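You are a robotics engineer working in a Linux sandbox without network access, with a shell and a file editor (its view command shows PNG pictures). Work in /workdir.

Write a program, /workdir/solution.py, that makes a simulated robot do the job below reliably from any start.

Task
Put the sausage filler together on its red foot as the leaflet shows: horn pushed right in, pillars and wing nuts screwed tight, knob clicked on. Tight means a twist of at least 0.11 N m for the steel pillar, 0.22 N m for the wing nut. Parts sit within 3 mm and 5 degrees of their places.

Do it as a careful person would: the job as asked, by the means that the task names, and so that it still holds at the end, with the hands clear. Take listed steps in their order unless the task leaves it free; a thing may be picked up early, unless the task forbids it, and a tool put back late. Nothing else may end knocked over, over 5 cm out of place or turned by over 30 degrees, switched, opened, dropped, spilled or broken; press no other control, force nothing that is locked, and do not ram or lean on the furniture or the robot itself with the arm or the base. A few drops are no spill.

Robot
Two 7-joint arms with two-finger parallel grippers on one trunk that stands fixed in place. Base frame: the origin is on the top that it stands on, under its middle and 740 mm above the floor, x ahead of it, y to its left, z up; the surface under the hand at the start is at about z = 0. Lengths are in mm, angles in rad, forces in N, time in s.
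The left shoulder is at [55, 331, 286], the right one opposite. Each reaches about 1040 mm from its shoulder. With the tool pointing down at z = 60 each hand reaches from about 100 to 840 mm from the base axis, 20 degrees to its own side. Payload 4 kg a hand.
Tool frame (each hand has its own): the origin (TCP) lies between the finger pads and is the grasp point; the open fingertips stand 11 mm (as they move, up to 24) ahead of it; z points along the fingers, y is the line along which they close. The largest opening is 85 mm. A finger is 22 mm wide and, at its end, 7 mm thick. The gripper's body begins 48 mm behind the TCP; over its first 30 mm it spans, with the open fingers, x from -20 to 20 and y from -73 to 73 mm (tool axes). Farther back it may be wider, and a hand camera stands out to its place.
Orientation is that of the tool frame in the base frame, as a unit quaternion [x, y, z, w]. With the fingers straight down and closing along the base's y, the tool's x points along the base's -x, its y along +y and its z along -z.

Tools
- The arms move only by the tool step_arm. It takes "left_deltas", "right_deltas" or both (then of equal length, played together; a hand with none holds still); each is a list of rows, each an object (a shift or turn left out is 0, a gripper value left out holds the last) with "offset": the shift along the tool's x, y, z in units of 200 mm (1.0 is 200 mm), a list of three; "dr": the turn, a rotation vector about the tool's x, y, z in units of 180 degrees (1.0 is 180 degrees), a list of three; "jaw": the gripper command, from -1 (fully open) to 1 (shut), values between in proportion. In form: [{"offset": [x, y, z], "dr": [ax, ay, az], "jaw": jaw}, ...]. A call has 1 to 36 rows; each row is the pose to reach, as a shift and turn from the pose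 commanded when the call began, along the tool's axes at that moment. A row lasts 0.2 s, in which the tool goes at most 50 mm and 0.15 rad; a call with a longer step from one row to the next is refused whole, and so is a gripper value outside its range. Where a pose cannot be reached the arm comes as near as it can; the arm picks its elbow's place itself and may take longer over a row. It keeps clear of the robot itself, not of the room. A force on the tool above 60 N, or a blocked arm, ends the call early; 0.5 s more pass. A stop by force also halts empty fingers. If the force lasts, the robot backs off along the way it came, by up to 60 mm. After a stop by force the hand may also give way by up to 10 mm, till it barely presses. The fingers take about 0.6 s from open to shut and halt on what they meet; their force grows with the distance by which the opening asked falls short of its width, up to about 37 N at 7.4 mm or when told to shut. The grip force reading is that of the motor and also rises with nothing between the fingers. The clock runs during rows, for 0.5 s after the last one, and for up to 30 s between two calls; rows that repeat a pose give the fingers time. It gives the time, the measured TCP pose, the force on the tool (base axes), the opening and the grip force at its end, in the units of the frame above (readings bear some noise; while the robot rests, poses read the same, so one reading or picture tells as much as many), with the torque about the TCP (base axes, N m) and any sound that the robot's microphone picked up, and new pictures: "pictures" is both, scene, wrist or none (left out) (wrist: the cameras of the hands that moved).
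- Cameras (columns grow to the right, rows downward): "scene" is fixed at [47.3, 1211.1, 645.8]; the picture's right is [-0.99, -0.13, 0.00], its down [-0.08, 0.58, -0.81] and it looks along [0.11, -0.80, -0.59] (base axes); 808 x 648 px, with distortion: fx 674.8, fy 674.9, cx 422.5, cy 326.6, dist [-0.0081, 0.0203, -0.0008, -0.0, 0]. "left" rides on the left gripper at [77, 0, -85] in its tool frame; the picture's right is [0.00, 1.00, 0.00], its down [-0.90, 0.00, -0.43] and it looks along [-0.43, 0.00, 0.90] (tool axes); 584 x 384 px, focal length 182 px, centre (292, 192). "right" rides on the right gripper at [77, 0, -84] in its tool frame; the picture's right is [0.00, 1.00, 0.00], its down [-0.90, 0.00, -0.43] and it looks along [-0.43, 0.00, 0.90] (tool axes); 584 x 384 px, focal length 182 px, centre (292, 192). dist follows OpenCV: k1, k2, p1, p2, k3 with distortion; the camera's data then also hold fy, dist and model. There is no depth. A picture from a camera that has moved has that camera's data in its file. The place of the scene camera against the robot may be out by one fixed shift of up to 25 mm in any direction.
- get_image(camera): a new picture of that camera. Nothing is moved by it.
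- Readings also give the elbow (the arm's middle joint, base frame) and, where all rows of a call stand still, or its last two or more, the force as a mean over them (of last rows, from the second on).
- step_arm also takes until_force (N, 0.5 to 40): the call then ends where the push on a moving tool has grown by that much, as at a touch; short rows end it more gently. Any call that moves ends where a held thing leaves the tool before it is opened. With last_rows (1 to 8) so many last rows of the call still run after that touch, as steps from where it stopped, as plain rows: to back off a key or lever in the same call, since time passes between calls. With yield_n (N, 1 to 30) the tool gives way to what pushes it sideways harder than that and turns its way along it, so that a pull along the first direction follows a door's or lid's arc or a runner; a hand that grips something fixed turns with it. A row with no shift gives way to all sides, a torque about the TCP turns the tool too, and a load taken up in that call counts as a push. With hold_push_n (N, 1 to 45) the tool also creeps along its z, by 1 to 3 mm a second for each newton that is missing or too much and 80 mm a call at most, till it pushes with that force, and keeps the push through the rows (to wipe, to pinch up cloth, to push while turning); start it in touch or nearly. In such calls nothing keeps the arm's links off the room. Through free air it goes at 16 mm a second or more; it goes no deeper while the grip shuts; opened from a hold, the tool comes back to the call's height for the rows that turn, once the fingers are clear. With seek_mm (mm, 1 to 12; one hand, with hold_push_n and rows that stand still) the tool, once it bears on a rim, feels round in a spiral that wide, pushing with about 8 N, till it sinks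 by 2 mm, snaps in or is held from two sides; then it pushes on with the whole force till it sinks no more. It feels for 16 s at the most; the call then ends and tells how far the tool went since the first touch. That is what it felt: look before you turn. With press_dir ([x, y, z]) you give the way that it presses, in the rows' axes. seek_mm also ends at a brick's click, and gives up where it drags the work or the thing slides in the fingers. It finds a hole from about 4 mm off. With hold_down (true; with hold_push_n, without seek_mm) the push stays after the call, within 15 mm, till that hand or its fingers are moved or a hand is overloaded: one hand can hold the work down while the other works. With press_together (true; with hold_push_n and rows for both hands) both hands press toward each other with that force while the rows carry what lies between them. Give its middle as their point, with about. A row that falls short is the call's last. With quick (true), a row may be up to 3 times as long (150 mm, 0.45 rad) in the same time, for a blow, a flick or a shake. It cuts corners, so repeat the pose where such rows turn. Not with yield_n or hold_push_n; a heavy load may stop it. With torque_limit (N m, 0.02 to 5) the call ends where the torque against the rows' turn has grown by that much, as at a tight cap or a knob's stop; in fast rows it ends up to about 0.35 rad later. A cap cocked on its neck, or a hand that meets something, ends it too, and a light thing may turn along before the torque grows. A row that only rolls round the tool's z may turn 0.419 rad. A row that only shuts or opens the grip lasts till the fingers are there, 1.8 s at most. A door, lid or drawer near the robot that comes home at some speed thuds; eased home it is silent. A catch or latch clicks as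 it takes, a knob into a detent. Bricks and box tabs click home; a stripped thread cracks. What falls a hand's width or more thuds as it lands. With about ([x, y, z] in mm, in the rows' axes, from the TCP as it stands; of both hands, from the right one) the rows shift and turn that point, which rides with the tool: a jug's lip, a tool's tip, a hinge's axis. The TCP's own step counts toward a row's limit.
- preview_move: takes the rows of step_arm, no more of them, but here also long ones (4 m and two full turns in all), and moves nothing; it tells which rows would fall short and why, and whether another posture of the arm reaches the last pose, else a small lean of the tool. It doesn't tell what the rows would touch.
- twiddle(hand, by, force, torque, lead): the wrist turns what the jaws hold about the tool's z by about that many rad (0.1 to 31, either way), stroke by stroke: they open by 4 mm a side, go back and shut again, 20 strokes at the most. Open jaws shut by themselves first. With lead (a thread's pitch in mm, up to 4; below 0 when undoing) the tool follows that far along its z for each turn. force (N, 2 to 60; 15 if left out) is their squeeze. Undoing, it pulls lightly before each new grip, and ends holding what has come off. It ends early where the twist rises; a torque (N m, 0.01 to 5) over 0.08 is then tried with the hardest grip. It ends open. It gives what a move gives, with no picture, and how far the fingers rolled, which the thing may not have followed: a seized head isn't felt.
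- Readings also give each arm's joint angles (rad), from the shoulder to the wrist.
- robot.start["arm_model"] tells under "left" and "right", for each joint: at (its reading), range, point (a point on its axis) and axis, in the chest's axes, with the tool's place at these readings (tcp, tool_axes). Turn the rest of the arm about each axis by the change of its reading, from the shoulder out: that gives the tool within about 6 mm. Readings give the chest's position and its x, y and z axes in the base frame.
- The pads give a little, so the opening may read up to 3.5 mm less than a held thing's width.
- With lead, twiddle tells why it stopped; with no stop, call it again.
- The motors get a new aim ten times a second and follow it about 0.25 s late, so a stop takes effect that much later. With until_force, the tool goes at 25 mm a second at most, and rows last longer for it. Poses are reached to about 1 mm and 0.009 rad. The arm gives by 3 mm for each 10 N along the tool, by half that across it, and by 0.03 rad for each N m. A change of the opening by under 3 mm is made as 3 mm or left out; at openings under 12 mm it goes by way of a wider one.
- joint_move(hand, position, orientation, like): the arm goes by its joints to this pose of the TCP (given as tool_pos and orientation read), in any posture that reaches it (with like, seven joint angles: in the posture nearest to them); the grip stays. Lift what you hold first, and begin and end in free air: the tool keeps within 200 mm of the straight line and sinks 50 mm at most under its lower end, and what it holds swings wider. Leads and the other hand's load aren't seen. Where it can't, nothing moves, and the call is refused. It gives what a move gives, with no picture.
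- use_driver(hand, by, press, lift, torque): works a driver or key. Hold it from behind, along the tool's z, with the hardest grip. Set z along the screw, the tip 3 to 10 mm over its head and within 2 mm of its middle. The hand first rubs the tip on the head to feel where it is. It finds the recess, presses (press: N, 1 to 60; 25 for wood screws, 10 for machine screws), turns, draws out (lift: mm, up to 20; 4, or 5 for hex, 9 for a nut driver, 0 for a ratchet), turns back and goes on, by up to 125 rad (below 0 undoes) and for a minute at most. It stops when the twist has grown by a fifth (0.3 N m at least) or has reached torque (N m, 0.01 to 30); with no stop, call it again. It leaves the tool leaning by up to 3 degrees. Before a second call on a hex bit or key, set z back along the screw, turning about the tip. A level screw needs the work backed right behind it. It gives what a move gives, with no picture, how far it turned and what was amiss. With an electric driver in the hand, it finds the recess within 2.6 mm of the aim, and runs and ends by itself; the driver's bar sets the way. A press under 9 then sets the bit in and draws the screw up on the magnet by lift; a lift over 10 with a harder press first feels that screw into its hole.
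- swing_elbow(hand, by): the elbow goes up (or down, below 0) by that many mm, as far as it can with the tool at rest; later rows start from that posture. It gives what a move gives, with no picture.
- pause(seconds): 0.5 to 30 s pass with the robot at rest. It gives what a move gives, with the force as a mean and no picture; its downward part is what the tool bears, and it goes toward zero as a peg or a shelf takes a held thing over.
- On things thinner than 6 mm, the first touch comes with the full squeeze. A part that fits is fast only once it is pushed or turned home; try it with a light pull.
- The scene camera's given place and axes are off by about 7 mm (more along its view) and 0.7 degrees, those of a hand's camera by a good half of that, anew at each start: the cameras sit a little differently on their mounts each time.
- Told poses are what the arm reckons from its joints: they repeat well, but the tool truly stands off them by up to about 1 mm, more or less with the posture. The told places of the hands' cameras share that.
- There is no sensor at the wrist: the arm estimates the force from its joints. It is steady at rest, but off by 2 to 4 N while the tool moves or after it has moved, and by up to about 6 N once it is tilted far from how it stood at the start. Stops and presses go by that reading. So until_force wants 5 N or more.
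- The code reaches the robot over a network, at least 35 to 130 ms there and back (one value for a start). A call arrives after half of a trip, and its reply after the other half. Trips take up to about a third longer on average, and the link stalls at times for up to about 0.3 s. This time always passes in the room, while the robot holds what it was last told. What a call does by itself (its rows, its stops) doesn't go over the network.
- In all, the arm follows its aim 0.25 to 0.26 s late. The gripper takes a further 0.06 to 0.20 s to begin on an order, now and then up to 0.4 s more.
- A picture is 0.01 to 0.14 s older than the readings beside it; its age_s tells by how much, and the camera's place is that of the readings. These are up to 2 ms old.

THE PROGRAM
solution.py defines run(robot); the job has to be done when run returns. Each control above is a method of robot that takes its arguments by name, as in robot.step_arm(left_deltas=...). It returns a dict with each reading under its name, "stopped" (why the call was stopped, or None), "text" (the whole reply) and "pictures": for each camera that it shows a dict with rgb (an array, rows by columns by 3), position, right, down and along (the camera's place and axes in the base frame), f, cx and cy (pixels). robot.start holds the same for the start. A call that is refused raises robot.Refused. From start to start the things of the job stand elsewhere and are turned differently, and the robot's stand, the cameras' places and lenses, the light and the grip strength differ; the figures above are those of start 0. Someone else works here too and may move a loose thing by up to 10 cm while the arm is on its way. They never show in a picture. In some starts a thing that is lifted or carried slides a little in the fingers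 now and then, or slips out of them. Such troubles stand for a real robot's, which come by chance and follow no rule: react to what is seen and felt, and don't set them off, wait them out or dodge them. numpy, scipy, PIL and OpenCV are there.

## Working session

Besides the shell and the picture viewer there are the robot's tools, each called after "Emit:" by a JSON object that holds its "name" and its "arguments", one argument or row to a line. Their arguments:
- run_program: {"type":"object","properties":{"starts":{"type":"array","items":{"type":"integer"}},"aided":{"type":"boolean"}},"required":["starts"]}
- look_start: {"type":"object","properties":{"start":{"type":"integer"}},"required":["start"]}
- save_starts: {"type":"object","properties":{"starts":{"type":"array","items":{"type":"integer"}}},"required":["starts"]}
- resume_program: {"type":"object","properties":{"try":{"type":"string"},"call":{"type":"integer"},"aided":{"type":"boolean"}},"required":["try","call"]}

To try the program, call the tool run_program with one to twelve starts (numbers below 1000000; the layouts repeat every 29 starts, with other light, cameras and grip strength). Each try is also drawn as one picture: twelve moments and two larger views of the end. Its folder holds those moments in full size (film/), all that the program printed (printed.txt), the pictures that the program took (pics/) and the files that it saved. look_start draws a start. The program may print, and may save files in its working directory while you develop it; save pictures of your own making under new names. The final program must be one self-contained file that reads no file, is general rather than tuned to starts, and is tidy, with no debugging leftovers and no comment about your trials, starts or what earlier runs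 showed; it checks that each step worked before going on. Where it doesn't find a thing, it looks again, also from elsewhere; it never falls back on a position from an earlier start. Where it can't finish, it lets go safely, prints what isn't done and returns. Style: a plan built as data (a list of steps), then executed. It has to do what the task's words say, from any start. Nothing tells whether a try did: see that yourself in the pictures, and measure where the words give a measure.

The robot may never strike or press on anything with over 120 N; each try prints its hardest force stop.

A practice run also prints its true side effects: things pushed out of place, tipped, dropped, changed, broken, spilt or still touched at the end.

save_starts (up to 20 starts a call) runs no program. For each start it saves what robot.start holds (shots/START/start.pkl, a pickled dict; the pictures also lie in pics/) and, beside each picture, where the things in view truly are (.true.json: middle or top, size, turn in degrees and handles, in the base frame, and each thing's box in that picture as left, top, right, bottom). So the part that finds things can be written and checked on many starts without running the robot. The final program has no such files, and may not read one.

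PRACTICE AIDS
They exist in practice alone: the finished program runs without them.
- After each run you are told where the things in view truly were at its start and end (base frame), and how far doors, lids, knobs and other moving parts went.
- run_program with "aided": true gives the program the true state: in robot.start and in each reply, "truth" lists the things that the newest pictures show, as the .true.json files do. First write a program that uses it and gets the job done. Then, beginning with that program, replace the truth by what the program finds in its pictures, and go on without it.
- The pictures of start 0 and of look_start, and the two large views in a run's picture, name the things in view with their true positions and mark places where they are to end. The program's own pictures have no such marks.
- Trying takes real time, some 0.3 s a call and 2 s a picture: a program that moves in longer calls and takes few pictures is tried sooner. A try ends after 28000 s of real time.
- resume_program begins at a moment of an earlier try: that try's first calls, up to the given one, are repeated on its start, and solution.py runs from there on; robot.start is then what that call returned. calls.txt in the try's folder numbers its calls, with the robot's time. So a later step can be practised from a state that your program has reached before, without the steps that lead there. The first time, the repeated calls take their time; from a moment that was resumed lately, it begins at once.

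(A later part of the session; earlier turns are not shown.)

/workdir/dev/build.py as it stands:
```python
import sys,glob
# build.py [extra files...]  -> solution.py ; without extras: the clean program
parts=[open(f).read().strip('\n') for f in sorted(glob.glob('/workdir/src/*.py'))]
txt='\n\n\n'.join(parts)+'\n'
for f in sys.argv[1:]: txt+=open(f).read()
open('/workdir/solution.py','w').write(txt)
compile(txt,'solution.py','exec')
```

```bash
cd /workdir; cat src/60_moves.py src/65_airway.py src/90_plan.py
```

```text
# ------------------------------------------------------------------ choosing moves

STEEPEST = 1.06
CROWDING = {20: 0.0, 12: 0.3, 6: 1.0, 2: 3.0}
EXTRA_MOVE = 4.0
PLAYS = (12, 6)  # how much wider than the part the fingers open

TILTS = np.radians([*range(-180, 180, 15), -22.5, -7.5, 7.5, 22.5])
SHIFTS = np.array([*product(np.arange(-8, 9.0), [0], np.arange(0, -20, -0.25))])

Grip = namedtuple("Grip", "pinch tilt tool opening lever flaw")
Move = namedtuple("Move", "part arm grip start end fits")


def is_feasible(tool):
    return -tool.R[2, 2] > np.cos(STEEPEST) and abs(tool.R[2, 1]) < 0.1


@cache
def grips(kind, play):
    """The tool's poses on such a part, in the part's axes, shifted where the fingers would meet the table."""
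    found = []
    for pinch, flip, tilt in product(kind.pinches, (0, PI), TILTS):
        axes, opening = pointing_down(pinch.yaw + flip, tilt), round(pinch.width + play)
        tool = Pose(pinch.point + (pinch.bite - fingertip(pinch.width)) * axes[:, 2], axes)
        tips = np.outer((-11, 11), X) + fingertip(pinch.width) * Z
        depths = np.minimum(pinch.bite + SHIFTS[:, 2], 11 - np.abs(SHIFTS[:, 0]))
        flaws = np.maximum(min(pinch.bite, 4) - depths, 0) + np.abs(SHIFTS) @ (0.03, 0, 0.01)
        lying = [pose for pose in (kind.resting(rest) @ tool for rest in kind.rests) if is_feasible(pose)]
        clear = [pose.apply(tips)[:, 2].min() + SHIFTS @ pose.R[2] > 1.99 for pose in lying]
        for k in {np.argmin(flaws + 99 * ~(first & second)) for first, second in product(clear, clear)}:
            shifted = tool @ upright(*SHIFTS[k])
            if flaws[k] < 4.5 and not touches_hand(shifted.inverse().apply(kind.shape.edges[:, :3]), opening):
                found.append(Grip(pinch, abs(tilt), shifted, opening, kind.shape.middle - pinch.point, flaws[k]))
    return found


def reach_points(grip):
    """The hand on its way to a grip: still open, and as far down as the closing fingers will come."""
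    return hand_points(grip.opening) + (fingertip(grip.pinch.width) - fingertip(grip.opening)) * Z


class Planner:
    """Weighs arms and grips for taking a part to its seat, if need be by way of a free spot."""

    def __init__(self, bench, arms, assembly):
        self.bench, self.arms, self.assembly = bench, arms, assembly
        self.setbacks, self.play = Counter(), PLAYS[0]

    def effort(self, arm, grip, pose, room, step=None):
        """What it costs to have the hand on the part at this pose, which is on the table or at a step's seat."""
        tool, threaded = pose @ grip.tool, step and step.threaded
        if not is_feasible(tool) or step and grip.tilt > grip.pinch.lean:
            return np.inf
        slack = arm.slack(tool, bool(threaded))
        if slack < 0:
            return np.inf
        points = tool.apply(reach_points(grip))
        if step:
            out = self.bench.foot.pose.R @ step.out
            slack = min(slack, arm.slack(tool.moved(step.entry * out)))
            points = np.vstack([points + step.drop * out, points + step.entry * out])
        if slack < 0 or points[:, 2].min() < 1:
            return np.inf
        crowding = next((cost for margin, cost in CROWDING.items() if room.overlap(points, margin) < 0), np.inf)
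        unbalanced = length((pose.R @ grip.lever)[:2]) / 40
        leaning = (12 if step else 4) * np.arccos(min(-tool.R[2, 2], 1)) ** 2
        return crowding + unbalanced + leaning + grip.flaw / 2 + 6 * max(0, 0.25 - slack)

    def options(self, kind, poses, room, step=None):
        """For each arm and grip, the least effort over the poses, and which pose has it."""
        efforts = np.array([[self.effort(arm, grip, pose, room, step) for pose in poses]
                            for arm, grip in product(self.arms, grips(kind, self.play))])
        return efforts.min(1), [poses[k] for k in efforts.argmin(1)]

    def set_downs(self, part, rests):
        """Poses on free spots, out of the way of the filler to come."""
        room = self.bench.room(extra=self.assembly + self.bench.posts)
        for lying in [part.kind.resting(rest) for rest in rests if not rest.floor]:
            yaws = np.radians(range(0, 360 // len(part.kind.alike(lying)), 30))
            yield from self.bench.free_spots(room, part.kind.shape, [upright(0, 0, 0, yaw) @ lying for yaw in yaws])

    def spot_for(self, arm, cargo):
        """Where to put down a part that is in the fingers."""
        room = self.bench.room(cargo.part, extra=self.bench.posts)
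        grip = cargo.grip._replace(tool=cargo.held.inverse())
        poses = [pose for spot in self.set_downs(cargo.part, cargo.part.kind.rests) for pose in cargo.part.kind.alike(spot)]
        efforts = [self.effort(arm, grip, pose, room) + length(pose.p - arm.pose.p) / 200 - 3 * pose.R[2, 2] for pose in poses]
        if min(efforts, default=np.inf) == np.inf:
            poses = cargo.part.kind.alike(cargo.part.pose)
            efforts = [self.effort(arm, grip, pose, room) for pose in poses]
        if min(efforts) == np.inf:
            raise Trouble(f"there is no room to put the {cargo.part.kind.name} down")
        return poses[np.argmin(efforts)]

    def detour(self, part, spot):
        return (part.distance(spot.p) + self.bench.foot.distance(spot.p)) / 500

    def first_move(self, part, step, ignored=()):
        """The effort and the first move of the best way to the step's seat, or without a step to a free spot."""
        kind, room = part.kind, self.bench.room(part, *ignored, extra=self.bench.posts)
        choices = list(product(self.arms, grips(kind, self.play)))
        taking, starts = self.options(kind, kind.alike(part.pose), room)
        taking = taking + [self.setbacks[part, arm] + self.setbacks[part, arm, id(grip)] for arm, grip in choices]
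        if step:
            seats = spun(self.bench.foot.pose @ step.seat, ROUND if step.threaded else kind.symmetry)
            last, ends = self.options(kind, seats, room, step)
            entering = self.bench.foot.pose @ step.seat.moved(step.entry * step.out)
            if room.overlap(entering.apply(kind.shape.edges[:, :3]), 4) > -2:
                last = last + np.inf
        else:
            last, ends = np.array([0 if grip.tilt == 0 <= grip.pinch.lean else np.inf for _, grip in choices]), None
        stops = [(last, ends, 0.0)] if step else []
        if not step or (taking + last).min() > EXTRA_MOVE:
            rests = kind.rests[:1] if part.pose.R[2, 2] > 0.8 else kind.rests
            spots = [self.options(kind, kind.alike(pose), room) for pose in self.set_downs(part, rests)]
            onward = [EXTRA_MOVE + (efforts + last).min() for efforts, _ in spots]
            stops += [(efforts + self.detour(part, poses[0]), poses, min(direct, *[EXTRA_MOVE + (efforts + other).min() + rest
                                                     for (other, _), rest in zip(spots, onward)]))
                      for (efforts, poses), direct in zip(spots, onward)]
        ways = [((taking + efforts).min() + rest, (taking + efforts).argmin(), poses) for efforts, poses, rest in stops]
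        effort, k, poses = min(ways, key=lambda way: way[0], default=(np.inf, 0, starts))
        return effort, Move(part, *choices[k], starts[k], poses[k], poses is ends)

    def clearing_move(self, part, step):
        """The effort and the move that take the nearest loose part that is in this one's way to a free spot."""
        ends = [part.middle] + ([self.bench.foot.pose.apply(step.seat.p + step.entry * step.out)] if step else [])
        near = sorted(self.bench.loose(part), key=lambda other: min(map(other.distance, ends)))[:6]
        for count, other in enumerate(near, 1):
            if self.first_move(part, step, near[:count])[0] < np.inf:
                return self.first_move(other, None)
        return np.inf, None

    def unblocked_move(self, parts, step):
        """The best first move of one of these parts, or else one that clears its way."""
        for self.play, choose in product(PLAYS, (self.first_move, self.clearing_move)):
            effort, move = min((choose(part, step) for part in parts), key=lambda way: way[0])
            if effort < np.inf:
                return move
        raise Trouble(f"there is no room to move the {parts[0].kind.name}")

    def next_move(self, step):
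        """What to move next for this step; parts that it would shut in are shifted first."""
        candidates = [part for part in self.bench.loose() if part.kind.name == step.kind]
        seated = (candidates[0].kind.shape, self.bench.foot.pose @ step.seat)
        before = self.bench.room(*self.bench.loose(), extra=self.bench.posts)
        after = before.with_things([seated])
        for part in self.bench.loose(*candidates[:len(candidates) == 1]):
            if part.distance(seated[1].p) < 200:
                now, later = [self.options(part.kind, part.kind.alike(part.pose), room)[0].min() for room in (before, after)]
                covered = Room().with_things([seated]).overlap(part.pose.apply(part.kind.shape.edges[:, :3]), 6) > 0
                if covered or later > now + 2:
                    return self.unblocked_move([part], None)
        return self.unblocked_move(candidates, step)
# ------------------------------------------------------------------ carrying low

OVER_TABLE = 25.0
MESH, MESH_ANGLE = 12.0, 0.03
CLOSE, ROOMY = 13, 26


class Airway:
    """A mesh of places round an arm's shoulder, for finding the way on which a held part stays lowest."""

    def __init__(self, arm, points, start, goal):
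        self.arm, self.points, self.start, self.goal = arm, points, start, goal
        (first, _), (azimuth, radius) = self.polar(start), self.polar(goal)
        steps = (np.sort([first - azimuth, 0]) + (-0.5, 0.5)) // MESH_ANGLE
        self.azimuths, self.radii = azimuth + MESH_ANGLE * np.arange(*steps), np.arange(radius % MESH + 60, 860, MESH)
        self.nodes = np.array([*product(self.azimuths, self.radii)])
        self.places = np.array([arm.shoulder[:2] + radius * heading(azimuth)[:2] for azimuth, radius in self.nodes])
        self.links = KDTree(self.nodes / (MESH_ANGLE, MESH)).query_pairs(1.5, output_type="ndarray").T

    def polar(self, pose):
        way = pose.p - self.arm.shoulder
        return bearing(way), length(way[:2])

    def swung(self, pose, azimuth, radius):
        """The pose carried round the shoulder and out from it."""
        place = self.arm.shoulder + radius * heading(azimuth)
        return Pose(place, turn((azimuth - self.polar(pose)[0]) * Z) @ pose.R).at_height(pose.p[2])

    def levels(self, pose, room, margin):
        """For each node, how high the tool has to be there."""
        offsets = self.points @ self.swung(pose, 0, 0).R.T
        offsets = offsets[np.argsort(offsets[:, 2])]
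        offsets = offsets[np.unique(offsets[:, :2] // 6, axis=0, return_index=True)[1]]
        spokes = [(offsets[:, None] + np.outer(self.radii, X)) @ turn(azimuth * Z).T + self.arm.shoulder
                  for azimuth in self.azimuths]
        floors = np.maximum(room.grown(margin) + 15, OVER_TABLE)
        return np.concatenate([(floors[Room.cells(spoke)] - offsets[:, 2]).max(1) for spoke in spokes])

    def risks(self, pose, room, area):
        """For each node, how much it counts against a way: the height of a fall, foreign ground, the arm's limits."""
        lowest = (self.points @ pose.R[2]).min()
        azimuth, _ = self.polar(pose)
        slack = [self.arm.slack(self.swung(pose, azimuth, radius).at_height(OVER_TABLE - lowest)) for radius in self.radii]
        strain = 5000 * np.tile(np.maximum(0.1 - np.array(slack), 0), len(self.azimuths))
        return self.levels(pose, room, ROOMY) + lowest + 30 + 100 * (area.find_simplex(self.places) < 0) + strain

    def ways_from(self, pose, levels, risks):
        """The cost of the best way from the pose to each node, and a function that gives the poses along one."""
        a, b = self.links
        costs = (length(self.places[a] - self.places[b]) + abs(levels[a] - levels[b])) * (risks[a] + risks[b])
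        totals, previous = dijkstra(csr_array((costs, (a, b)), shape=2 * levels.shape), directed=False,
                                    indices=length(self.places - pose.p[:2]).argmin(), return_predecessors=True)

        def poses_back_from(node):
            path = [node]
            while previous[path[-1]] >= 0:
                path.append(previous[path[-1]])
            stops = [self.swung(pose, *self.nodes[node]) for node in path[:-1:2]] + [pose]
            heights = [min(levels[path[k:k + 3]].max(), HIGH + 20) for k in range(0, len(path), 2)]
            return [end.at_height(height) for ends, height in zip(pairwise(stops + [pose]), heights) for end in ends]
        return totals, poses_back_from

    def lowest(self, bench, part):
        """The way as two stretches of poses, between which the tool turns on the spot; it shuns foreign things."""
        room = Room(np.maximum(bench.room(part).heights, bench.others.grown(10)))
        crowded, area = room.with_things(bench.posts), bench.kit_area
        (outward, first), (onward, second) = [
            self.ways_from(pose, self.levels(pose, room, CLOSE), self.risks(pose, crowded, area))
            for pose in (self.start, self.goal)]
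        turning = np.max([self.risks(pose, crowded, area) for pose in self.arm.way(self.start, self.goal, 8)], axis=0)
        node = np.argmin(outward + onward + 600 * turning)
        return first(node)[::-1], second(node)
# ------------------------------------------------------------------ the plan

Step = namedtuple("Step", [
    "kind", "seat",  # the kind of part, and its seat on the foot
    "entry",  # how far out it is lined up
    "proud",  # how far out it may stop when it has gone in
    "secure",  # what makes it fast
    "threaded",
    "drop",  # how far out the hand has to let go
    "force",  # the push that feels it in
    "snug",  # from how far out it may need a firmer push
    "out"], defaults=[None, False, 0, 6, 0, Z])

PLAN = [
    Step("horn", upright(-89, 0, 21.5), 34, 3, force=8, out=-X),
    Step("pillar", upright(0, -STUD_SPAN, BOSS_TOP), 15, 6, Job.tighten_pillar, threaded=True),
    Step("pillar", upright(0, STUD_SPAN, BOSS_TOP), 15, 6, Job.tighten_pillar, threaded=True),
    Step("ring", upright(0, 0, SHOULDER), 27, 19.5, Job.press_ring, drop=17),
    Step("barrel", upright(0, 0, 63), 20, 6, force=9),
    Step("piston", upright(0, 0, SPIGOT_TOP), 86, 15),
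    Step("crossbar", upright(0, 0, 154, PI / 2), 60, 8),
    Step("nut", upright(0, -STUD_SPAN, 168), 14, 12, Job.tighten_nut, threaded=True),
    Step("nut", upright(0, STUD_SPAN, 168), 14, 12, Job.tighten_nut, threaded=True),
    Step("buffer", upright(0, 0, 168), 46, 10, snug=33),
    Step("knob", upright(0, 0, 193), 21, 6, Job.press_knob),
]


def run(robot):
    job, left = Job(robot, PLAN), list(PLAN)
    try:
        job.get_bearings()
        while left:
            job.do(left[0])
            print(f"{left.pop(0).kind}: done")
    except Trouble as trouble:
        print(f"Stopped, as {trouble}. Not done: {', '.join(step.kind for step in left)}.")
    job.withdraw()
    for doubt in job.doubts:
        print(f"Perhaps not done: {doubt}.")
```

```bash
cd /workdir; cat src/70_job.py
```

```text
# ------------------------------------------------------------------ moving about

OVER_PARTS = 178.0
HELD_FAST = np.array([2, 0.3, 0.4, 0.005, 0.03, 0.02])
HELD_LOOSELY = np.array([5, 0.3, 5, 0.005, 0.2, 0.02])


@dataclass
class Cargo:
    """A part in the fingers, with its pose in the tool's axes."""

    part: Part
    grip: Grip
    held: Pose


class Hands:
    """Looks, takes and carries, with one arm at a time while the other waits at the side."""

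    def __init__(self, rig, bench):
        self.rig, self.bench = rig, bench
        self.arm = self.cargo = None
        self.feet = {}

    def bulk(self):
        """Points on the hand and on what it holds, in the tool's axes."""
        if not self.cargo:
            return hand_points(WIDEST)
        return np.vstack([hand_points(self.cargo.grip.opening), self.cargo.held.apply(self.cargo.part.kind.shape.edges[:, :3])])

    def free_level(self, poses, floor):
        """The lowest height at which the hand and what it holds clear the floor and all things at these poses."""
        room, points = self.bench.room(self.cargo and self.cargo.part), self.bulk()
        lack = max(max(room.overlap(placed, 20) + 25, floor - placed[:, 2].min())
                   for placed in (pose.apply(points) for pose in poses))
        return min(HIGH + 20, poses[0].p[2] + lack)

    def fly_over(self, goal):
        """Go to the pose, or as low over it as is free: with a part low, with an empty hand above all loose parts."""
        arm, (height, floor) = self.arm, (goal.p[2], OVER_TABLE) if self.cargo else (HIGH - 70, OVER_PARTS)
        level = self.free_level(arm.way(arm.pose.at_height(height), goal.at_height(height)), floor)
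        start = min(level + arm.sag, HIGH + 20)
        if arm.pose.p[2] < start - 5:
            arm.rise(start)
        if not self.cargo and arm.opening < WIDEST - 2:
            arm.grip(WIDEST)
        arm.swing(goal.at_height(max(level, goal.p[2])))

    def descend(self, goal):
        """Go straight down to the pose, on guard for a touch."""
        if self.arm.feel(goal.moved(4 * Z), 9, pace=5):
            raise Trouble(f"something is in the way at {self.arm.pose.p.round()}")
        self.arm.move(goal)

    def park(self):
        arm = self.arm
        self.fly_over(arm.perch(arm.shoulder + 570 * heading(1.2 * arm.outward)).moved(40 * Z))

    def use(self, arm):
        if self.arm not in (None, arm):
            self.park()
        self.arm = arm

    def sweep(self, arm, shift):
        """Pictures from a zigzag along this arm's half of the table."""
        self.use(arm)
        views = []
        for k, y in enumerate(np.arange(-30, 900, 60)):
            go = arm.move if k % 5 else self.fly_over
            go(Pose(np.array([310 + shift + 25 * (-1) ** k, arm.outward * y, HIGH + 10]),
                    pointing_down(arm.outward * PI / 2, -max(0, y - 600) / 600)))
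            views.append(arm.look())
        return views

    def circle(self, arm, point):
        """Pictures from four sides, with the hand as low over the point as is safe."""
        self.use(arm)
        poses = [arm.perch(point, roll) for roll in (-2.3, -0.8, 0.8, 2.3)]
        level, views = self.free_level(poses, OVER_PARTS), []
        for pose in poses:
            self.fly_over(pose.at_height(level))
            views.append(arm.look())
        return views

    def glance(self, *parts):
        """See that these parts, and the tall ones near the hand, still stand where they did."""
        view = self.arm.look()
        for part in self.bench.loose():
            corners, before = part.pose.apply(part.kind.shape.corners), part.middle
            tall = corners[:, 2].max() > 40 and part.distance(view.tool.p) < 180 and view.shows(corners).mean() > 0.9
            if tall or part in parts:
                self.bench.confirm(part, [view])
                if part.lost or part.distance(before) > 8:
                    raise Trouble(f"the {part.kind.name} is not where it was")

    def take(self, move):
        arm, part, pinch = move.arm, move.part, move.grip.pinch
        self.use(arm)
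        self.fly_over(move.start @ move.grip.tool)
        part.pose = move.start
        self.glance(part)
        arm.move((part.pose @ move.grip.tool).at_height(arm.pose.p[2]), move.grip.opening)
        self.descend((part.pose @ move.grip.tool).moved(45 * Z))
        self.glance(part)
        try:
            self.descend(part.pose @ move.grip.tool)
            arm.grip(pinch.squeeze)
            if abs(arm.opening - pinch.width) > 3:
                raise Trouble(f"the grip on the {part.kind.name} reads {arm.opening} mm")
        except Trouble:
            self.bench.give_up(part)
            raise
        meant, actual = move.grip.tool.inverse(), arm.pose.inverse() @ part.pose
        slide = (actual.apply(pinch.point) - meant.apply(pinch.point)) * (1, 0, 1)
        held = meant.nudged(np.r_[slide, turn_of(actual.R @ meant.R.T) * Y], np.array(pinch.point))
        self.cargo = Cargo(part, move.grip, held)

    def holds(self):
        pinch = self.cargo and self.cargo.grip.pinch
        return pinch and self.arm.opening > max(pinch.squeeze + 1.2, pinch.width / 2)

    def see_cargo(self):
        """Find how the part sits in the fingers, in which it may have slid; tells whether it shows."""
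        view, cargo = self.arm.look(), self.cargo
        guesses = [(0, HELD_FAST)] + [(drop, HELD_LOOSELY) for drop in (0, 5, 10)]
        fits = [fit(cargo.part.kind.shape, (view.tool @ cargo.held).moved(-drop * Z), [view], spread,
                    (4, 3, 2, 1.5, 1.5), view.tool.R, cargo.grip.pinch.point) for drop, spread in guesses]
        best = max(fits, key=lambda found: found.support * (1.5 if found is fits[0] else 1))
        if best.support < SEEN:
            return False
        cargo.held = view.tool.inverse() @ best.pose
        return True

    def carry_over(self, pose):
        """Bring the part over this pose by the way on which it would fall least far."""
        arm = self.arm
        airway = Airway(arm, self.bulk(), arm.pose, pose @ self.cargo.held.inverse())
        first, second = airway.lowest(self.bench, self.cargo.part)
        arm.follow([first[0].at_height(max(first[0].p[2], arm.pose.p[2])), *first[1:]])
        self.fly_over(second[0])
        arm.follow(second)
        if not self.holds():
            raise Trouble("the fingers are empty")

    def let_go(self, pose):
        self.arm.grip(self.cargo.grip.opening)
        self.cargo.part.pose, self.cargo = pose, None

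    def set_down(self, pose):
        """Lower the part till it touches, and let go."""
        self.carry_over(pose)
        early = self.arm.feel(pose.moved(16 * Z) @ self.cargo.held.inverse(), 9, pace=5)
        if not early:
            self.see_cargo()
            self.arm.feel(pose.moved(-30 * Z) @ self.cargo.held.inverse(), 5)
        self.let_go(pose)
        if early:
            raise Trouble("the part touched down too soon")


# ------------------------------------------------------------------ fitting

PITCH, CATCH_TURN = 1.25, 3.0
ATTEMPTS = 12
SPIRAL = [0.72 * np.sqrt(k) * heading(2.4 * k) for k in range(1, 50)]
HOPS = [0.012 * Z, -0.012 * Z, *SPIRAL[:16], 0.024 * Z, -0.024 * Z, *SPIRAL[16:]]  # two shifts and a turn


class Job(Hands):
    def __init__(self, robot, plan):
        rig = Rig(robot)
        shoulders = [arm.shoulder for arm in rig.arms]
        super().__init__(rig, Bench([step.kind for step in plan], rig.readings["chest position"], shoulders))
        self.plan, self.planner, self.missing, self.doubts = plan, None, [], []

    def get_bearings(self):
        """Find the foot, true up the hands' cameras on it, find the parts and chart all else."""
        bench, foot = self.bench, self.bench.foot
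        for self.arm in reversed(self.rig.arms):
            self.park()
        for shift in (0, -40, 40):
            sweeps = {arm: self.sweep(arm, shift) for arm in self.rig.arms}
            views = sum(sweeps.values(), [])
            bench.search(Overview(views, (310, 0), (200, 760)), [foot])
            if not foot.lost:
                break
        else:
            raise Trouble("the foot is not to be seen")
        bench.chart(sweeps.values())
        for arm in reversed(self.rig.arms):
            if foot.distance(arm.shoulder) < 700:
                near = [view for view in sweeps[arm] if foot.distance(view.camera().p) < 200]
                foot.pose = self.feet[arm] = fit(FOOT, foot.pose, self.circle(arm, foot.pose.p) + near, ON_TABLE,
                                                 (12, 8, 6, 4, 3, 2, 1.5, 1.5), lens=arm.lens).pose
        bench.search(self.kit_overview(views), bench.parts)
        bench.chart(sweeps.values())
        assembly = [(KINDS[step.kind].shape, foot.pose @ step.seat.moved(k * step.entry * step.out))
                    for step in self.plan for k in (0, 1)]
        self.planner = Planner(bench, list(self.feet), assembly)

    def kit_overview(self, views):
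        foot = self.bench.foot
        return Overview([view for view in views if foot.distance(view.camera().p) < 620], (280, foot.pose.p[1]), (300, 450))

    def look_round(self, point, step=None):
        """Check the things near the point, and look for those that are lost there and on the step's seat."""
        arm = min(self.feet, key=lambda arm: length((arm.perch(point).p - point)[:2]) + 20 * (arm is not self.arm))
        bench, views = self.bench, self.circle(arm, point)
        for part in bench.parts[1:]:
            if step and part.lost and part.pose and part.kind.name == step.kind and step.out is Z:
                seat = self.feet[arm] @ step.seat
                if part.distance(seat.p) < 30:
                    bench.seek_on_seat(part, seat, step.entry, views)
            elif not part.lost and not part.fitted and part.distance(point) < 150:
                bench.confirm(part, views)
        bench.search(Overview(views, point, (230, 230), bench.things()), bench.parts, strayed=True)

    def recover(self, step):
        """After trouble: put down what the hand holds, and look where things have gone."""
        place, dropped = self.arm.pose.p, self.cargo and not self.holds()
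        if dropped:
            self.cargo.part.lost = True
            self.let_go(self.bench.landing(self.cargo.part, self.arm.pose @ self.cargo.held))
        elif self.cargo:
            self.see_cargo()
            self.set_down(self.planner.spot_for(self.arm, self.cargo))
        else:
            self.arm.grip(max(self.arm.opening, min(self.arm.opening + 12, 40)))
        self.look_round(place, step if dropped and not step.drop else None)
        for part in self.bench.parts:
            if part.lost and part.pose and part.distance(place) > 100:
                self.look_round(part.middle)
            part.pose = None if part.lost else part.pose

    def find(self, name):
        """Sweep the table anew for parts that have gone missing; there has to be a loose one of this kind."""
        bench = self.bench

        def at_hand():
            return any(part.kind.name == name for part in bench.loose())

        for shift in (-40, 40):
            if not at_hand() or any(part.lost and part not in self.missing for part in bench.parts[2:]):
                views = sum((self.sweep(arm, shift) for arm in self.feet), [])
                overview = Overview(views, (300, bench.foot.pose.p[1]), (360, 700), bench.things())
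                bench.search(overview, bench.parts, strayed=True)
        self.missing = [part for part in bench.parts if part.lost]
        if not at_hand():
            bench.letdowns.clear()
            raise Trouble(f"no loose {name} is to be seen")

    def insert(self, step, seat):
        """Feel the part into its seat, and step aside a little wherever it catches."""
        arm, out, across = self.arm, self.feet[self.arm].R @ step.out, self.feet[self.arm].R[:, 1]
        self.carry_over(seat.moved(step.entry * out))
        self.descend(seat.moved(step.entry * out + 14 * Z) @ self.cargo.held.inverse())
        if not self.see_cargo():
            raise Trouble(f"the {step.kind} does not show in the fingers")
        to_tool = self.cargo.held.inverse()
        if step.threaded and -to_tool.R[2, 2] < np.cos(0.1):
            raise Trouble(f"the {step.kind} sits askew in the fingers")
        aim, centre, gap, hops, rim = seat, seat, step.entry, iter(HOPS), 0
        for lift in (8, 4):
            arm.move(aim.moved(gap * out + lift * Z) @ to_tool)
        while True:
            arm.move(aim.moved(gap * out) @ to_tool)
            for force in (step.force, 2.5 * step.force):
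                arm.feel(aim.moved(-3 * out) @ to_tool, force)
                short = ((arm.pose @ self.cargo.held).p - seat.p) @ out
                if not step.proud < short < step.snug:
                    break
            rim = max(rim, short)
            if short < max(step.proud, rim - 2.5) and self.catch_thread() if step.threaded else short < step.proud:
                return
            if short < gap - 15:
                centre, hops, rim = aim, iter(HOPS), short
            gap, hop = max(rim, step.proud) + 4, next(hops, None)
            arm.move(arm.pose.moved(((step.entry if hop is None else gap) + 4 - short) * out))
            if hop is None:
                raise Trouble(f"the {step.kind} does not go in")
            aim = centre.nudged(np.r_[hop[0] * across + hop[1] * np.cross(across, out), hop[2] * out])
            arm.move(aim.moved((gap + 4) * out) @ to_tool)

    def catch_thread(self):
        """Give the part its first half turn under a light push; tells whether it then holds a pull."""
        arm, foot_of_part = self.arm, self.cargo.held.p
        arm.play(line(arm.pose, arm.pose.nudged(np.r_[0, 0, 0, -CATCH_TURN * Z], foot_of_part), about=foot_of_part), hold_push_n=8)
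        pressed = arm.pose
        arm.feel(pressed.moved(7 * Z), 18, pace=1.5)
        return arm.pose.p[2] < pressed.p[2] + 1.0

    def tighten_pillar(self, part, grip):
        self.arm.move(Pose((part.pose @ grip.tool).p + 3 * Z, pointing_down(self.arm.pose.yaw)))
        for _ in range(5):
            reply = self.rig.call("twiddle", hand=self.arm.side, by=28, force=20, torque=0.3, lead=PITCH)
            if "rose to the torque" in reply["text"] and reply["fingers rolled"] < 0.06:
                return
        raise Trouble("the pillar does not come tight")

    def tighten_nut(self, part, grip):
        """Half turns with a wide new grip for each, till the wings force the fingers apart, which takes 0.4 N m."""
        arm = self.arm
        for stroke in range(14):
            arm.grip(48)
            arm.spin(PI)
            arm.move(Pose((part.pose @ grip.tool).p + max(0, 5 - stroke * PITCH / 2) * Z, pointing_down(arm.pose.yaw)))
            arm.grip(0)
            snug, halfway, wary = arm.opening, arm.pose.yaw - PI / 2, stroke > 7
            if abs(snug - grip.pinch.width) > 2:
                raise Trouble("the wings are not between the fingers")
            for _ in range(30):
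                left = PI / 2 + wrap(arm.pose.yaw - halfway)
                if left < 0.06:
                    break
                wary |= arm.spin(-0.12 if wary else -left, torque_limit=0.45)
                if arm.opening > snug + 0.8:
                    part.pose = upright(*part.pose.p, arm.pose.yaw)
                    return arm.grip(grip.opening)
        raise Trouble("the wing nut does not come tight")

    def press_ring(self, part, _):
        """With a fingertip on either side, push it flush with the spigot's top and then down the spigot."""
        arm = self.arm
        easiest = arm.perch(part.pose.p).yaw
        slanting = easiest + wrap(self.feet[arm].yaw + PI / 4 - easiest, PI / 2)
        for yaw, force in ((slanting, 8), (slanting + PI / 2, 12), (slanting, 16), (slanting + PI / 2, 16)):
            down = Pose(part.pose.apply(RING.corners.max(0) * Z) + fingertip(55) * Z, pointing_down(yaw))
            self.fly_over(down)
            for opening in (46, 55):
                arm.move(down.at_height(max(arm.pose.p[2], down.p[2] + 32)), opening)
                self.descend(down.moved(24 * Z))
                arm.feel(down.moved(-8 * Z), force)
            if arm.pose.p[2] < down.p[2] - 4:
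                raise Absence("the ring is not to be felt on the spigot")
            if arm.pose.p[2] < down.p[2] + 2:
                return
        raise Trouble("the ring does not go down the spigot")

    def press_knob(self, part, _):
        arm = self.arm
        over = Pose(part.pose.apply(KNOB.corners.max(0) * Z) + (fingertip(0) + 5) * Z, pointing_down(arm.pose.yaw))
        arm.move(arm.pose.at_height(over.p[2] + 20))
        arm.move(over.moved(20 * Z), 0)
        self.descend(over)
        for push in (12, 24, 36, 45):
            arm.play([arm.pose] * 6, hold_push_n=push)
            if self.rig.snaps:
                return
        raise Trouble("the knob does not click")

    def shows_in_place(self, part):
        """Whether the part is seen where it belongs, from more sides if the first picture leaves doubt."""
        arm = self.arm
        arm.rise(max(arm.pose.p[2] + 30, self.free_level([arm.pose], 0)))
        arm.grip(WIDEST)
        for look in (lambda: [arm.look()], lambda: self.circle(arm, part.middle)):
            seen = locate(part.kind, part.pose, look(), (6, 4, 2.5, 1.5, 1.5), self.bench.screens(part), ON_SEAT)
            if seen.support > SEEN and length(seen.pose.apply(part.kind.shape.middle) - part.middle) < 4:
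                return True
        return False

    def follow_up(self, part, doubt):
        """After a failed check: fit the part anew if it lies on the table, else leave it and note the doubt."""
        seat = part.pose
        part.fitted, part.lost = False, True
        self.look_round(seat.p)
        if not part.lost or isinstance(doubt, Absence):
            raise doubt
        part.pose, part.fitted, part.lost = seat, True, False
        self.doubts.append(str(doubt))

    def carry_out(self, step):
        """Make the next move for this step; tells whether it was the one that fits the part."""
        self.find(step.kind)
        move = self.planner.next_move(step)
        self.planner.setbacks[move.part, move.arm, id(move.grip)] += 0.5
        self.rig.snaps = 0
        try:
            self.take(move)
        except Hindrance:
            self.planner.setbacks[move.part, move.arm] += EXTRA_MOVE / 2
            raise
        if not move.fits:
            self.set_down(move.end)
            return False
        seat = self.feet[self.arm] @ self.bench.foot.pose.inverse() @ move.end
        try:
            self.insert(step, seat)
        except Trouble:
            fell_on_seat = not self.holds() and length(((self.arm.pose @ self.cargo.held).p - seat.p)[:2]) < 15
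            if not (step.drop and fell_on_seat):
                raise
        self.let_go(upright(*seat.p, (self.arm.pose @ self.cargo.held).yaw))
        move.part.fitted = True
        try:
            if step.secure:
                step.secure(self, move.part, move.grip)
            if not self.shows_in_place(move.part):
                raise Trouble(f"the {step.kind} does not show in its place")
        except Trouble as doubt:
            self.follow_up(move.part, doubt)
        return True

    def do(self, step):
        troubles, upset = 0, False
        for _ in range(3 * ATTEMPTS):
            try:
                if upset:
                    self.recover(step)
                    upset = False
                if self.carry_out(step):
                    return
            except Trouble as trouble:
                print(f"{step.kind}: {trouble}")
                troubles, upset = troubles + 1, True
                if troubles == ATTEMPTS:
                    break
        raise Trouble(f"the {step.kind} could not be fitted")

    def withdraw(self):
        """Put down whatever the hand still holds, and take it out of the way."""
        with suppress(Trouble):
            if self.holds():
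                self.set_down(self.planner.spot_for(self.arm, self.cargo))
        with suppress(Trouble):
            if self.holds():
                self.arm.feel(self.arm.pose.at_height(0), 5, pace=5)
                self.let_go(self.arm.pose @ self.cargo.held)
        with suppress(Trouble):
            if self.arm:
                self.park()
```

```bash
cd /workdir; cat dev/go.sh dev/sum.py dev/log.py; cat dev/x4.py dev/x5.py; ls runs | tail -20; python3 dev/sum.py 052
```

```text
#!/bin/bash
# [DROPS=0,1] go.sh            -> harness build; go.sh RUN STEP -> resume build, prints the call number
cd /workdir
echo "DROPS=[$DROPS]; DROP_U=${U:-None}" > dev/out/resume.py
if [ -n "$1" ]; then d=$(ls -d /workdir/runs/${1/:/_start}*); echo "RESUME=('$d',$2)" >> dev/out/resume.py; basename $d; grep "STEP $2 " $d/spy.txt; fi
python3 dev/build.py dev/spy.py dev/x4.py dev/out/resume.py dev/x5.py
import sys,glob,re
# sum.py RUN : per start, troubles + hop counts + unusual replies
for d in sorted(glob.glob(f'/workdir/runs/{int(sys.argv[1]):03d}_start*')):
    L=open(d+'/spy.txt').read(); out=[]
    for blk in L.split('=========== STEP')[1:]:
        name=blk.split()[1]; hops=0
        for ins in blk.split('# > insert')[1:]:
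            ins=re.split(r'# > let_go|##',ins)[0]; hops+=len(re.findall('# feel',ins))-1
        takes=re.findall(r'# > take (\w+) (\w)\w+ tilt (\d+) fits (\w)',blk)
        out.append(name+':'+'+'.join((k+'/' if k!=name else '')+a+(t if t!='0' else '') for k,a,t,f in takes)+(f' h{hops}' if hops>1 else '')+(' circ' if '# > circle' in blk else ''))
    print(d.split('_start')[1],'; '.join(out))
    for key in ('REFUSED','thud','crack','out of reach','force'):
        n=[l.split()[0] for l in L.split('\n') if key in l and l[:1].isdigit() and (key!='force' or re.search(r'above|overload|force stop',l))]
        if n: print('   ',key,n[:12])
import sys,glob,re
def rd(a):
    n,_,s=a.partition(':'); return glob.glob(f'/workdir/runs/{int(n):03d}_start{s or chr(42)}')[0]
d=rd(sys.argv[1])
L=open(d+'/spy.txt').read().split('\n')
a,b=(int(sys.argv[2]),int(sys.argv[3])) if len(sys.argv)>3 else (0,10**9)
mode=sys.argv[4] if len(sys.argv)>4 else 'all'
k=0
for l in L:
    m=re.match(r'(\d+) ',l)
    if m: k=int(m.group(1))
    if not a<=k<=b: continue
    if m and (mode=='notes' or ('get_image' in l)): continue
    l=l.replace('step_arm ','').replace("'left_deltas'",'L').replace("'right_deltas'",'R').replace("'",'').replace(', ',',').replace('np.float64','')
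    l=re.sub(r',like.*?\}','}',l); l=re.sub(r' +',' ',l)
    print((f'{k}' if not m else '')+l[:330])

NAME={'red foot':'foot','pillar block':'block','white filling horn':'horn','steel pillar':'pillar','orange seal ring':'ring','steel barrel':'barrel','white piston':'piston','red crossbar':'crossbar','wing nut':'nut','rubber buffer':'buffer','wooden push knob':'knob'}
def note(*a): print('   #',*a,file=_SPY.log,flush=True)
def vs_truth(name,pose):
    sh=KINDS[name].shape; m=pose.apply(sh.middle)
    T=[t for t in _SPY.truth or [] if NAME.get(t['name'])==name]
    if not T: return 'no truth'
    t=min(T,key=lambda t:length(m-t['centre']))
    return f"err {m-t['centre']} yaw {np.degrees(pose.yaw):.1f}/{t['yaw']} tilt {np.degrees(np.arccos(min(1,pose.R[2,2]))):.1f}/{t.get('tilt')} z0 {t.get('foot_top_z')}"
_fit=fit; _quiet=[0]
def fit(shape,pose,views,*a,**k):
    f=_fit(shape,pose,views,*a,**k)
    if not _quiet[0]:
        name=[n for n,kd in KINDS.items() if kd.shape is shape][0]
        note('fit',name,f'n={len(views)} sup={f.support:.2f} moved',f.pose.apply(shape.middle)-pose.apply(shape.middle),vs_truth(name,f.pose))
    return f
def _wrap(cls,name,before=None,after=None):
    g=getattr(cls,name)
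    def h(self,*a,**k):
        note('>',name,before(self,*a,**k) if before else '')
        r=g(self,*a,**k)
        if after: note('<',name,after(self,r,*a))
        return r
    setattr(cls,name,h)
_ex=Bench.examine; _S=[]
def _e(self,sg,*a):
    r=_ex(self,sg,*a); _S.append((r.part.kind.name,round(float(r.rating),2),round(float(sg.rating),2),*r.part.middle.round().astype(int).tolist())); return r
Bench.examine=_e
_search=Bench.search
def _s(self,ov,parts,**k):
    lost=[p for p in parts if p.lost]; _quiet[0]=1; _search(self,ov,parts,**k); _quiet[0]=0
    for n in {s[0] for s in _S}: note('sightings',n,sorted([s[1:] for s in _S if s[0]==n])[::-1][:4])
    _S.clear()
    for p in lost: note('search',p.kind.name,'LOST' if p.lost else (p.middle.round(),vs_truth(p.kind.name,p.pose)))
Bench.search=_s
_conf=Bench.confirm
def _c(self,part,views):
    before=part.middle; _quiet[0]=1; _conf(self,part,views); _quiet[0]=0
    note('confirm',part.kind.name,f'n={len(views)}','LOST' if part.lost else f'sup={support(part.kind.shape,part.pose,views,self.screens(part)):.2f} moved {part.middle-before}',vs_truth(part.kind.name,part.pose))
Bench.confirm=_c
_wrap(Hands,'take',lambda s,m:f'{m.part.kind.name} {m.arm.side} tilt {np.degrees(m.grip.tilt):.0f} fits {m.fits} {m.start.p}->{m.end.p}')
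for _n in ('carry_over','set_down','let_go','circle','see_cargo'): _wrap(Hands,_n)
for _n in ('insert','recover','look_round','shows_in_place'): _wrap(Job,_n)
_wrap(Job,'catch_thread',after=lambda s,r:r)
_feel=Arm.feel
def _f(self,goal,force,pace=2.0):
    r=_feel(self,goal,force,pace); c=_JOB.cargo
    note('feel',r,'short',self.pose.p-goal.p,(self.pose@c.held).p if c else ''); return r
Arm.feel=_f
_init=Job.__init__
def _i(self,*a):
    global _JOB
    _JOB=self; _init(self,*a)
Job.__init__=_i
def _state():
    b=_JOB.bench
    return dict(parts=[(p.pose and tuple(p.pose),p.lost,p.fitted) for p in b.parts],others=b.others.heights,first=[(p.kind.name,tuple(p.pose)) for p in b.first_places],area=b.kit_area.points,
        lens=[(a.lens.error,[(tuple(t),tuple(c)) for t,c in a.lens.sightings]) for a in _JOB.rig.arms],feet={a.side:tuple(p) for a,p in _JOB.feet.items()},arm=_JOB.arm.side)
_do=Job.do; _k=[0]
def _d(self,step):
    k=[i for i,s in enumerate(PLAN) if s is step][0]
    st=_state(); st['others']=st['others'].astype(np.float16); _pk.dump(st,open(f'state{k}.pkl','wb')); note('=========== STEP',k,step.kind,'at spy call',_SPY.n)
    _do(self,step)
Job.do=_d
_print=print
def print(*a,**k):
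    _print(*a,**k)
    if 'file' not in k: _print('   ##',*a,file=_SPY.log,flush=True)
_run=run
def _survey_files(d):
    import glob; return sorted(glob.glob(d+'/r0*.pkl'))[:32]
def run(robot):
    global _SPY
    _SPY=Spy(robot)
    if RESUME:
        d,k=RESUME; st=_pk.load(open(f'{d}/state{k}.pkl','rb')) if isinstance(d,str) else d
        _SPY.start.setdefault('arm_model',_pk.load(open(f'{d}/start.pkl','rb'))['arm_model'])
        def gb(job):
            b=job.bench
            for p,(pose,p.lost,p.fitted) in zip(b.parts,st['parts']): p.pose=pose and Pose(*pose)
            b.others=Room(st['others'].astype(np.float32)); b.kit_area=Delaunay(st['area'])
            for a,(e,s) in zip(job.rig.arms,st['lens']):
                a.lens.error=e
                for t,c in s: a.lens.note(Pose(*t),Pose(*c))
                if a.side in st['feet']: job.feet[a]=Pose(*st['feet'][a.side])
                if a.side==st['arm']: job.arm=a
            b.first_places=[Part(KINDS[n],Pose(*p)) for n,p in st['first']]
            for f in _survey_files(d):
                side,pic=list(_pk.load(open(f,'rb'))['pictures'].items())[0]; ln=job.rig.arms[side=='right'].lens
                cam=Pose(np.array(pic['position'],float),Rotation.from_matrix(np.c_[pic['right'],pic['down'],pic['along']]).as_matrix())
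                b.survey.append(View(pic,ln,cam.moved(-ln.offset)@ln.mount.inverse(),85))
            job.planner=Planner(b,list(job.feet),[(KINDS[s.kind].shape,b.foot.pose@s.seat.moved(j*s.entry*s.out)) for s in PLAN for j in (0,1)])
            do=job.do; job.do=lambda step: None if [i for i,s in enumerate(PLAN) if s is step][0]<k else do(step)
        Job.get_bearings=gb
    _run(_SPY)
RESUME=None

# ---- dev only: let go of parts in mid-air, to practise finding them again ----
_rng=np.random.default_rng(); _dropped=set(); _cur=[None]
_do5=Job.do
def _d5(self,step):
    _cur[0]=[i for i,s in enumerate(PLAN) if s is step][0]
    try: _do5(self,step)
    except Trouble as e:
        if not DROPS: raise
        print('FAILED',e); _nofit.append(1); self.withdraw()
Job.do=_d5
_nofit=[]
_cy=Job.carry_out
def _cy5(self,step):
    if _nofit and _cur[0] in _dropped:
        self.find(step.kind); m=self.planner.next_move(step)
        if m.fits: note('NOFIT ok',vs_truth(step.kind,m.part.pose)); m.part.fitted=True; return True
    return _cy(self,step)
Job.carry_out=_cy5
if DROPS: PLAN[7:9]=[s._replace(secure=None) for s in PLAN[7:9]]
_co=Hands.carry_over
def _c5(self,pose):
    k=_cur[0]
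    if k in DROPS and k not in _dropped:
        _dropped.add(k); arm=self.arm; u=_rng.random() if DROP_U is None else DROP_U
        first,second=Airway(arm,self.bulk(),arm.pose,pose@self.cargo.held.inverse()).lowest(self.bench,self.cargo.part)
        rows=lambda P:[r for a,b in pairwise([arm.pose,*P]) if not np.allclose(a.p,b.p) for r in line(a,b,35)] or [arm.pose]
        if u>0.85:
            _co(self,pose); R=[arm.pose]*2; j=1
        elif u<0.35:
            R=rows(first); j=_rng.integers(len(R))+1
        else:
            arm.follow(first); self.fly_over(second[0]); R=rows(second); j=_rng.integers(len(R))+1
        if j>30: arm.play(R[:j-30]); R=R[j-30:]; j=30
        poses,after=R[:j],(R[j:]+[R[-1]]*3)[:3]
        key=f'{arm.side}_deltas'; pinch=self.cargo.grip.pinch
        note('DROP',self.cargo.part.kind.name,(poses[-1]@self.cargo.held).p)
        self.rig.call('step_arm',**{key:arm.rows(poses)[key]+arm.rows(after,pinch.width+12)[key]})
        arm.grip(pinch.squeeze); raise Trouble('test drop')
    _co(self,pose)
Hands.carry_over=_c5
_lr=Job.look_round
def _l5(self,point,*a):
    _lr(self,point,*a)
    for t in _SPY.truth or []:
        n=NAME.get(t['name'])
        if n and n==PLAN[_cur[0]].kind: note('truth',t)
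Job.look_round=_l5
044_start71
044_start72
045_start61
045_start62
045_start88
046_start61
046_start62
046_start88
047_start62
048_start62
049_start66
049_start70
050_start91
051_start102
051_start103
051_start89
051_start92
052_start131
052_start93
052_start94
131 horn:l22; pillar:l h13; pillar:r h2; ring:l30+l; barrel:l; piston:r7; crossbar:l+l h5 circ; nut:r h2; nut:r h2; buffer:r7 h5; knob:r7
93 horn:barrel/l+l15+l7; pillar:l h2; pillar:l h2; ring:l+r circ; barrel:l; piston:r+r circ; crossbar:r; nut:l h2; nut:l30+l h2; buffer:r h4; knob:r+l60+r22+r h54 circ
94 horn:l; pillar:r h2; pillar:l h2; ring:l; barrel:r7; piston:r; crossbar:r+r circ; nut:l+r circ; nut:r15+l h2; buffer:r+r circ; knob:r7
    thud ['606']
```

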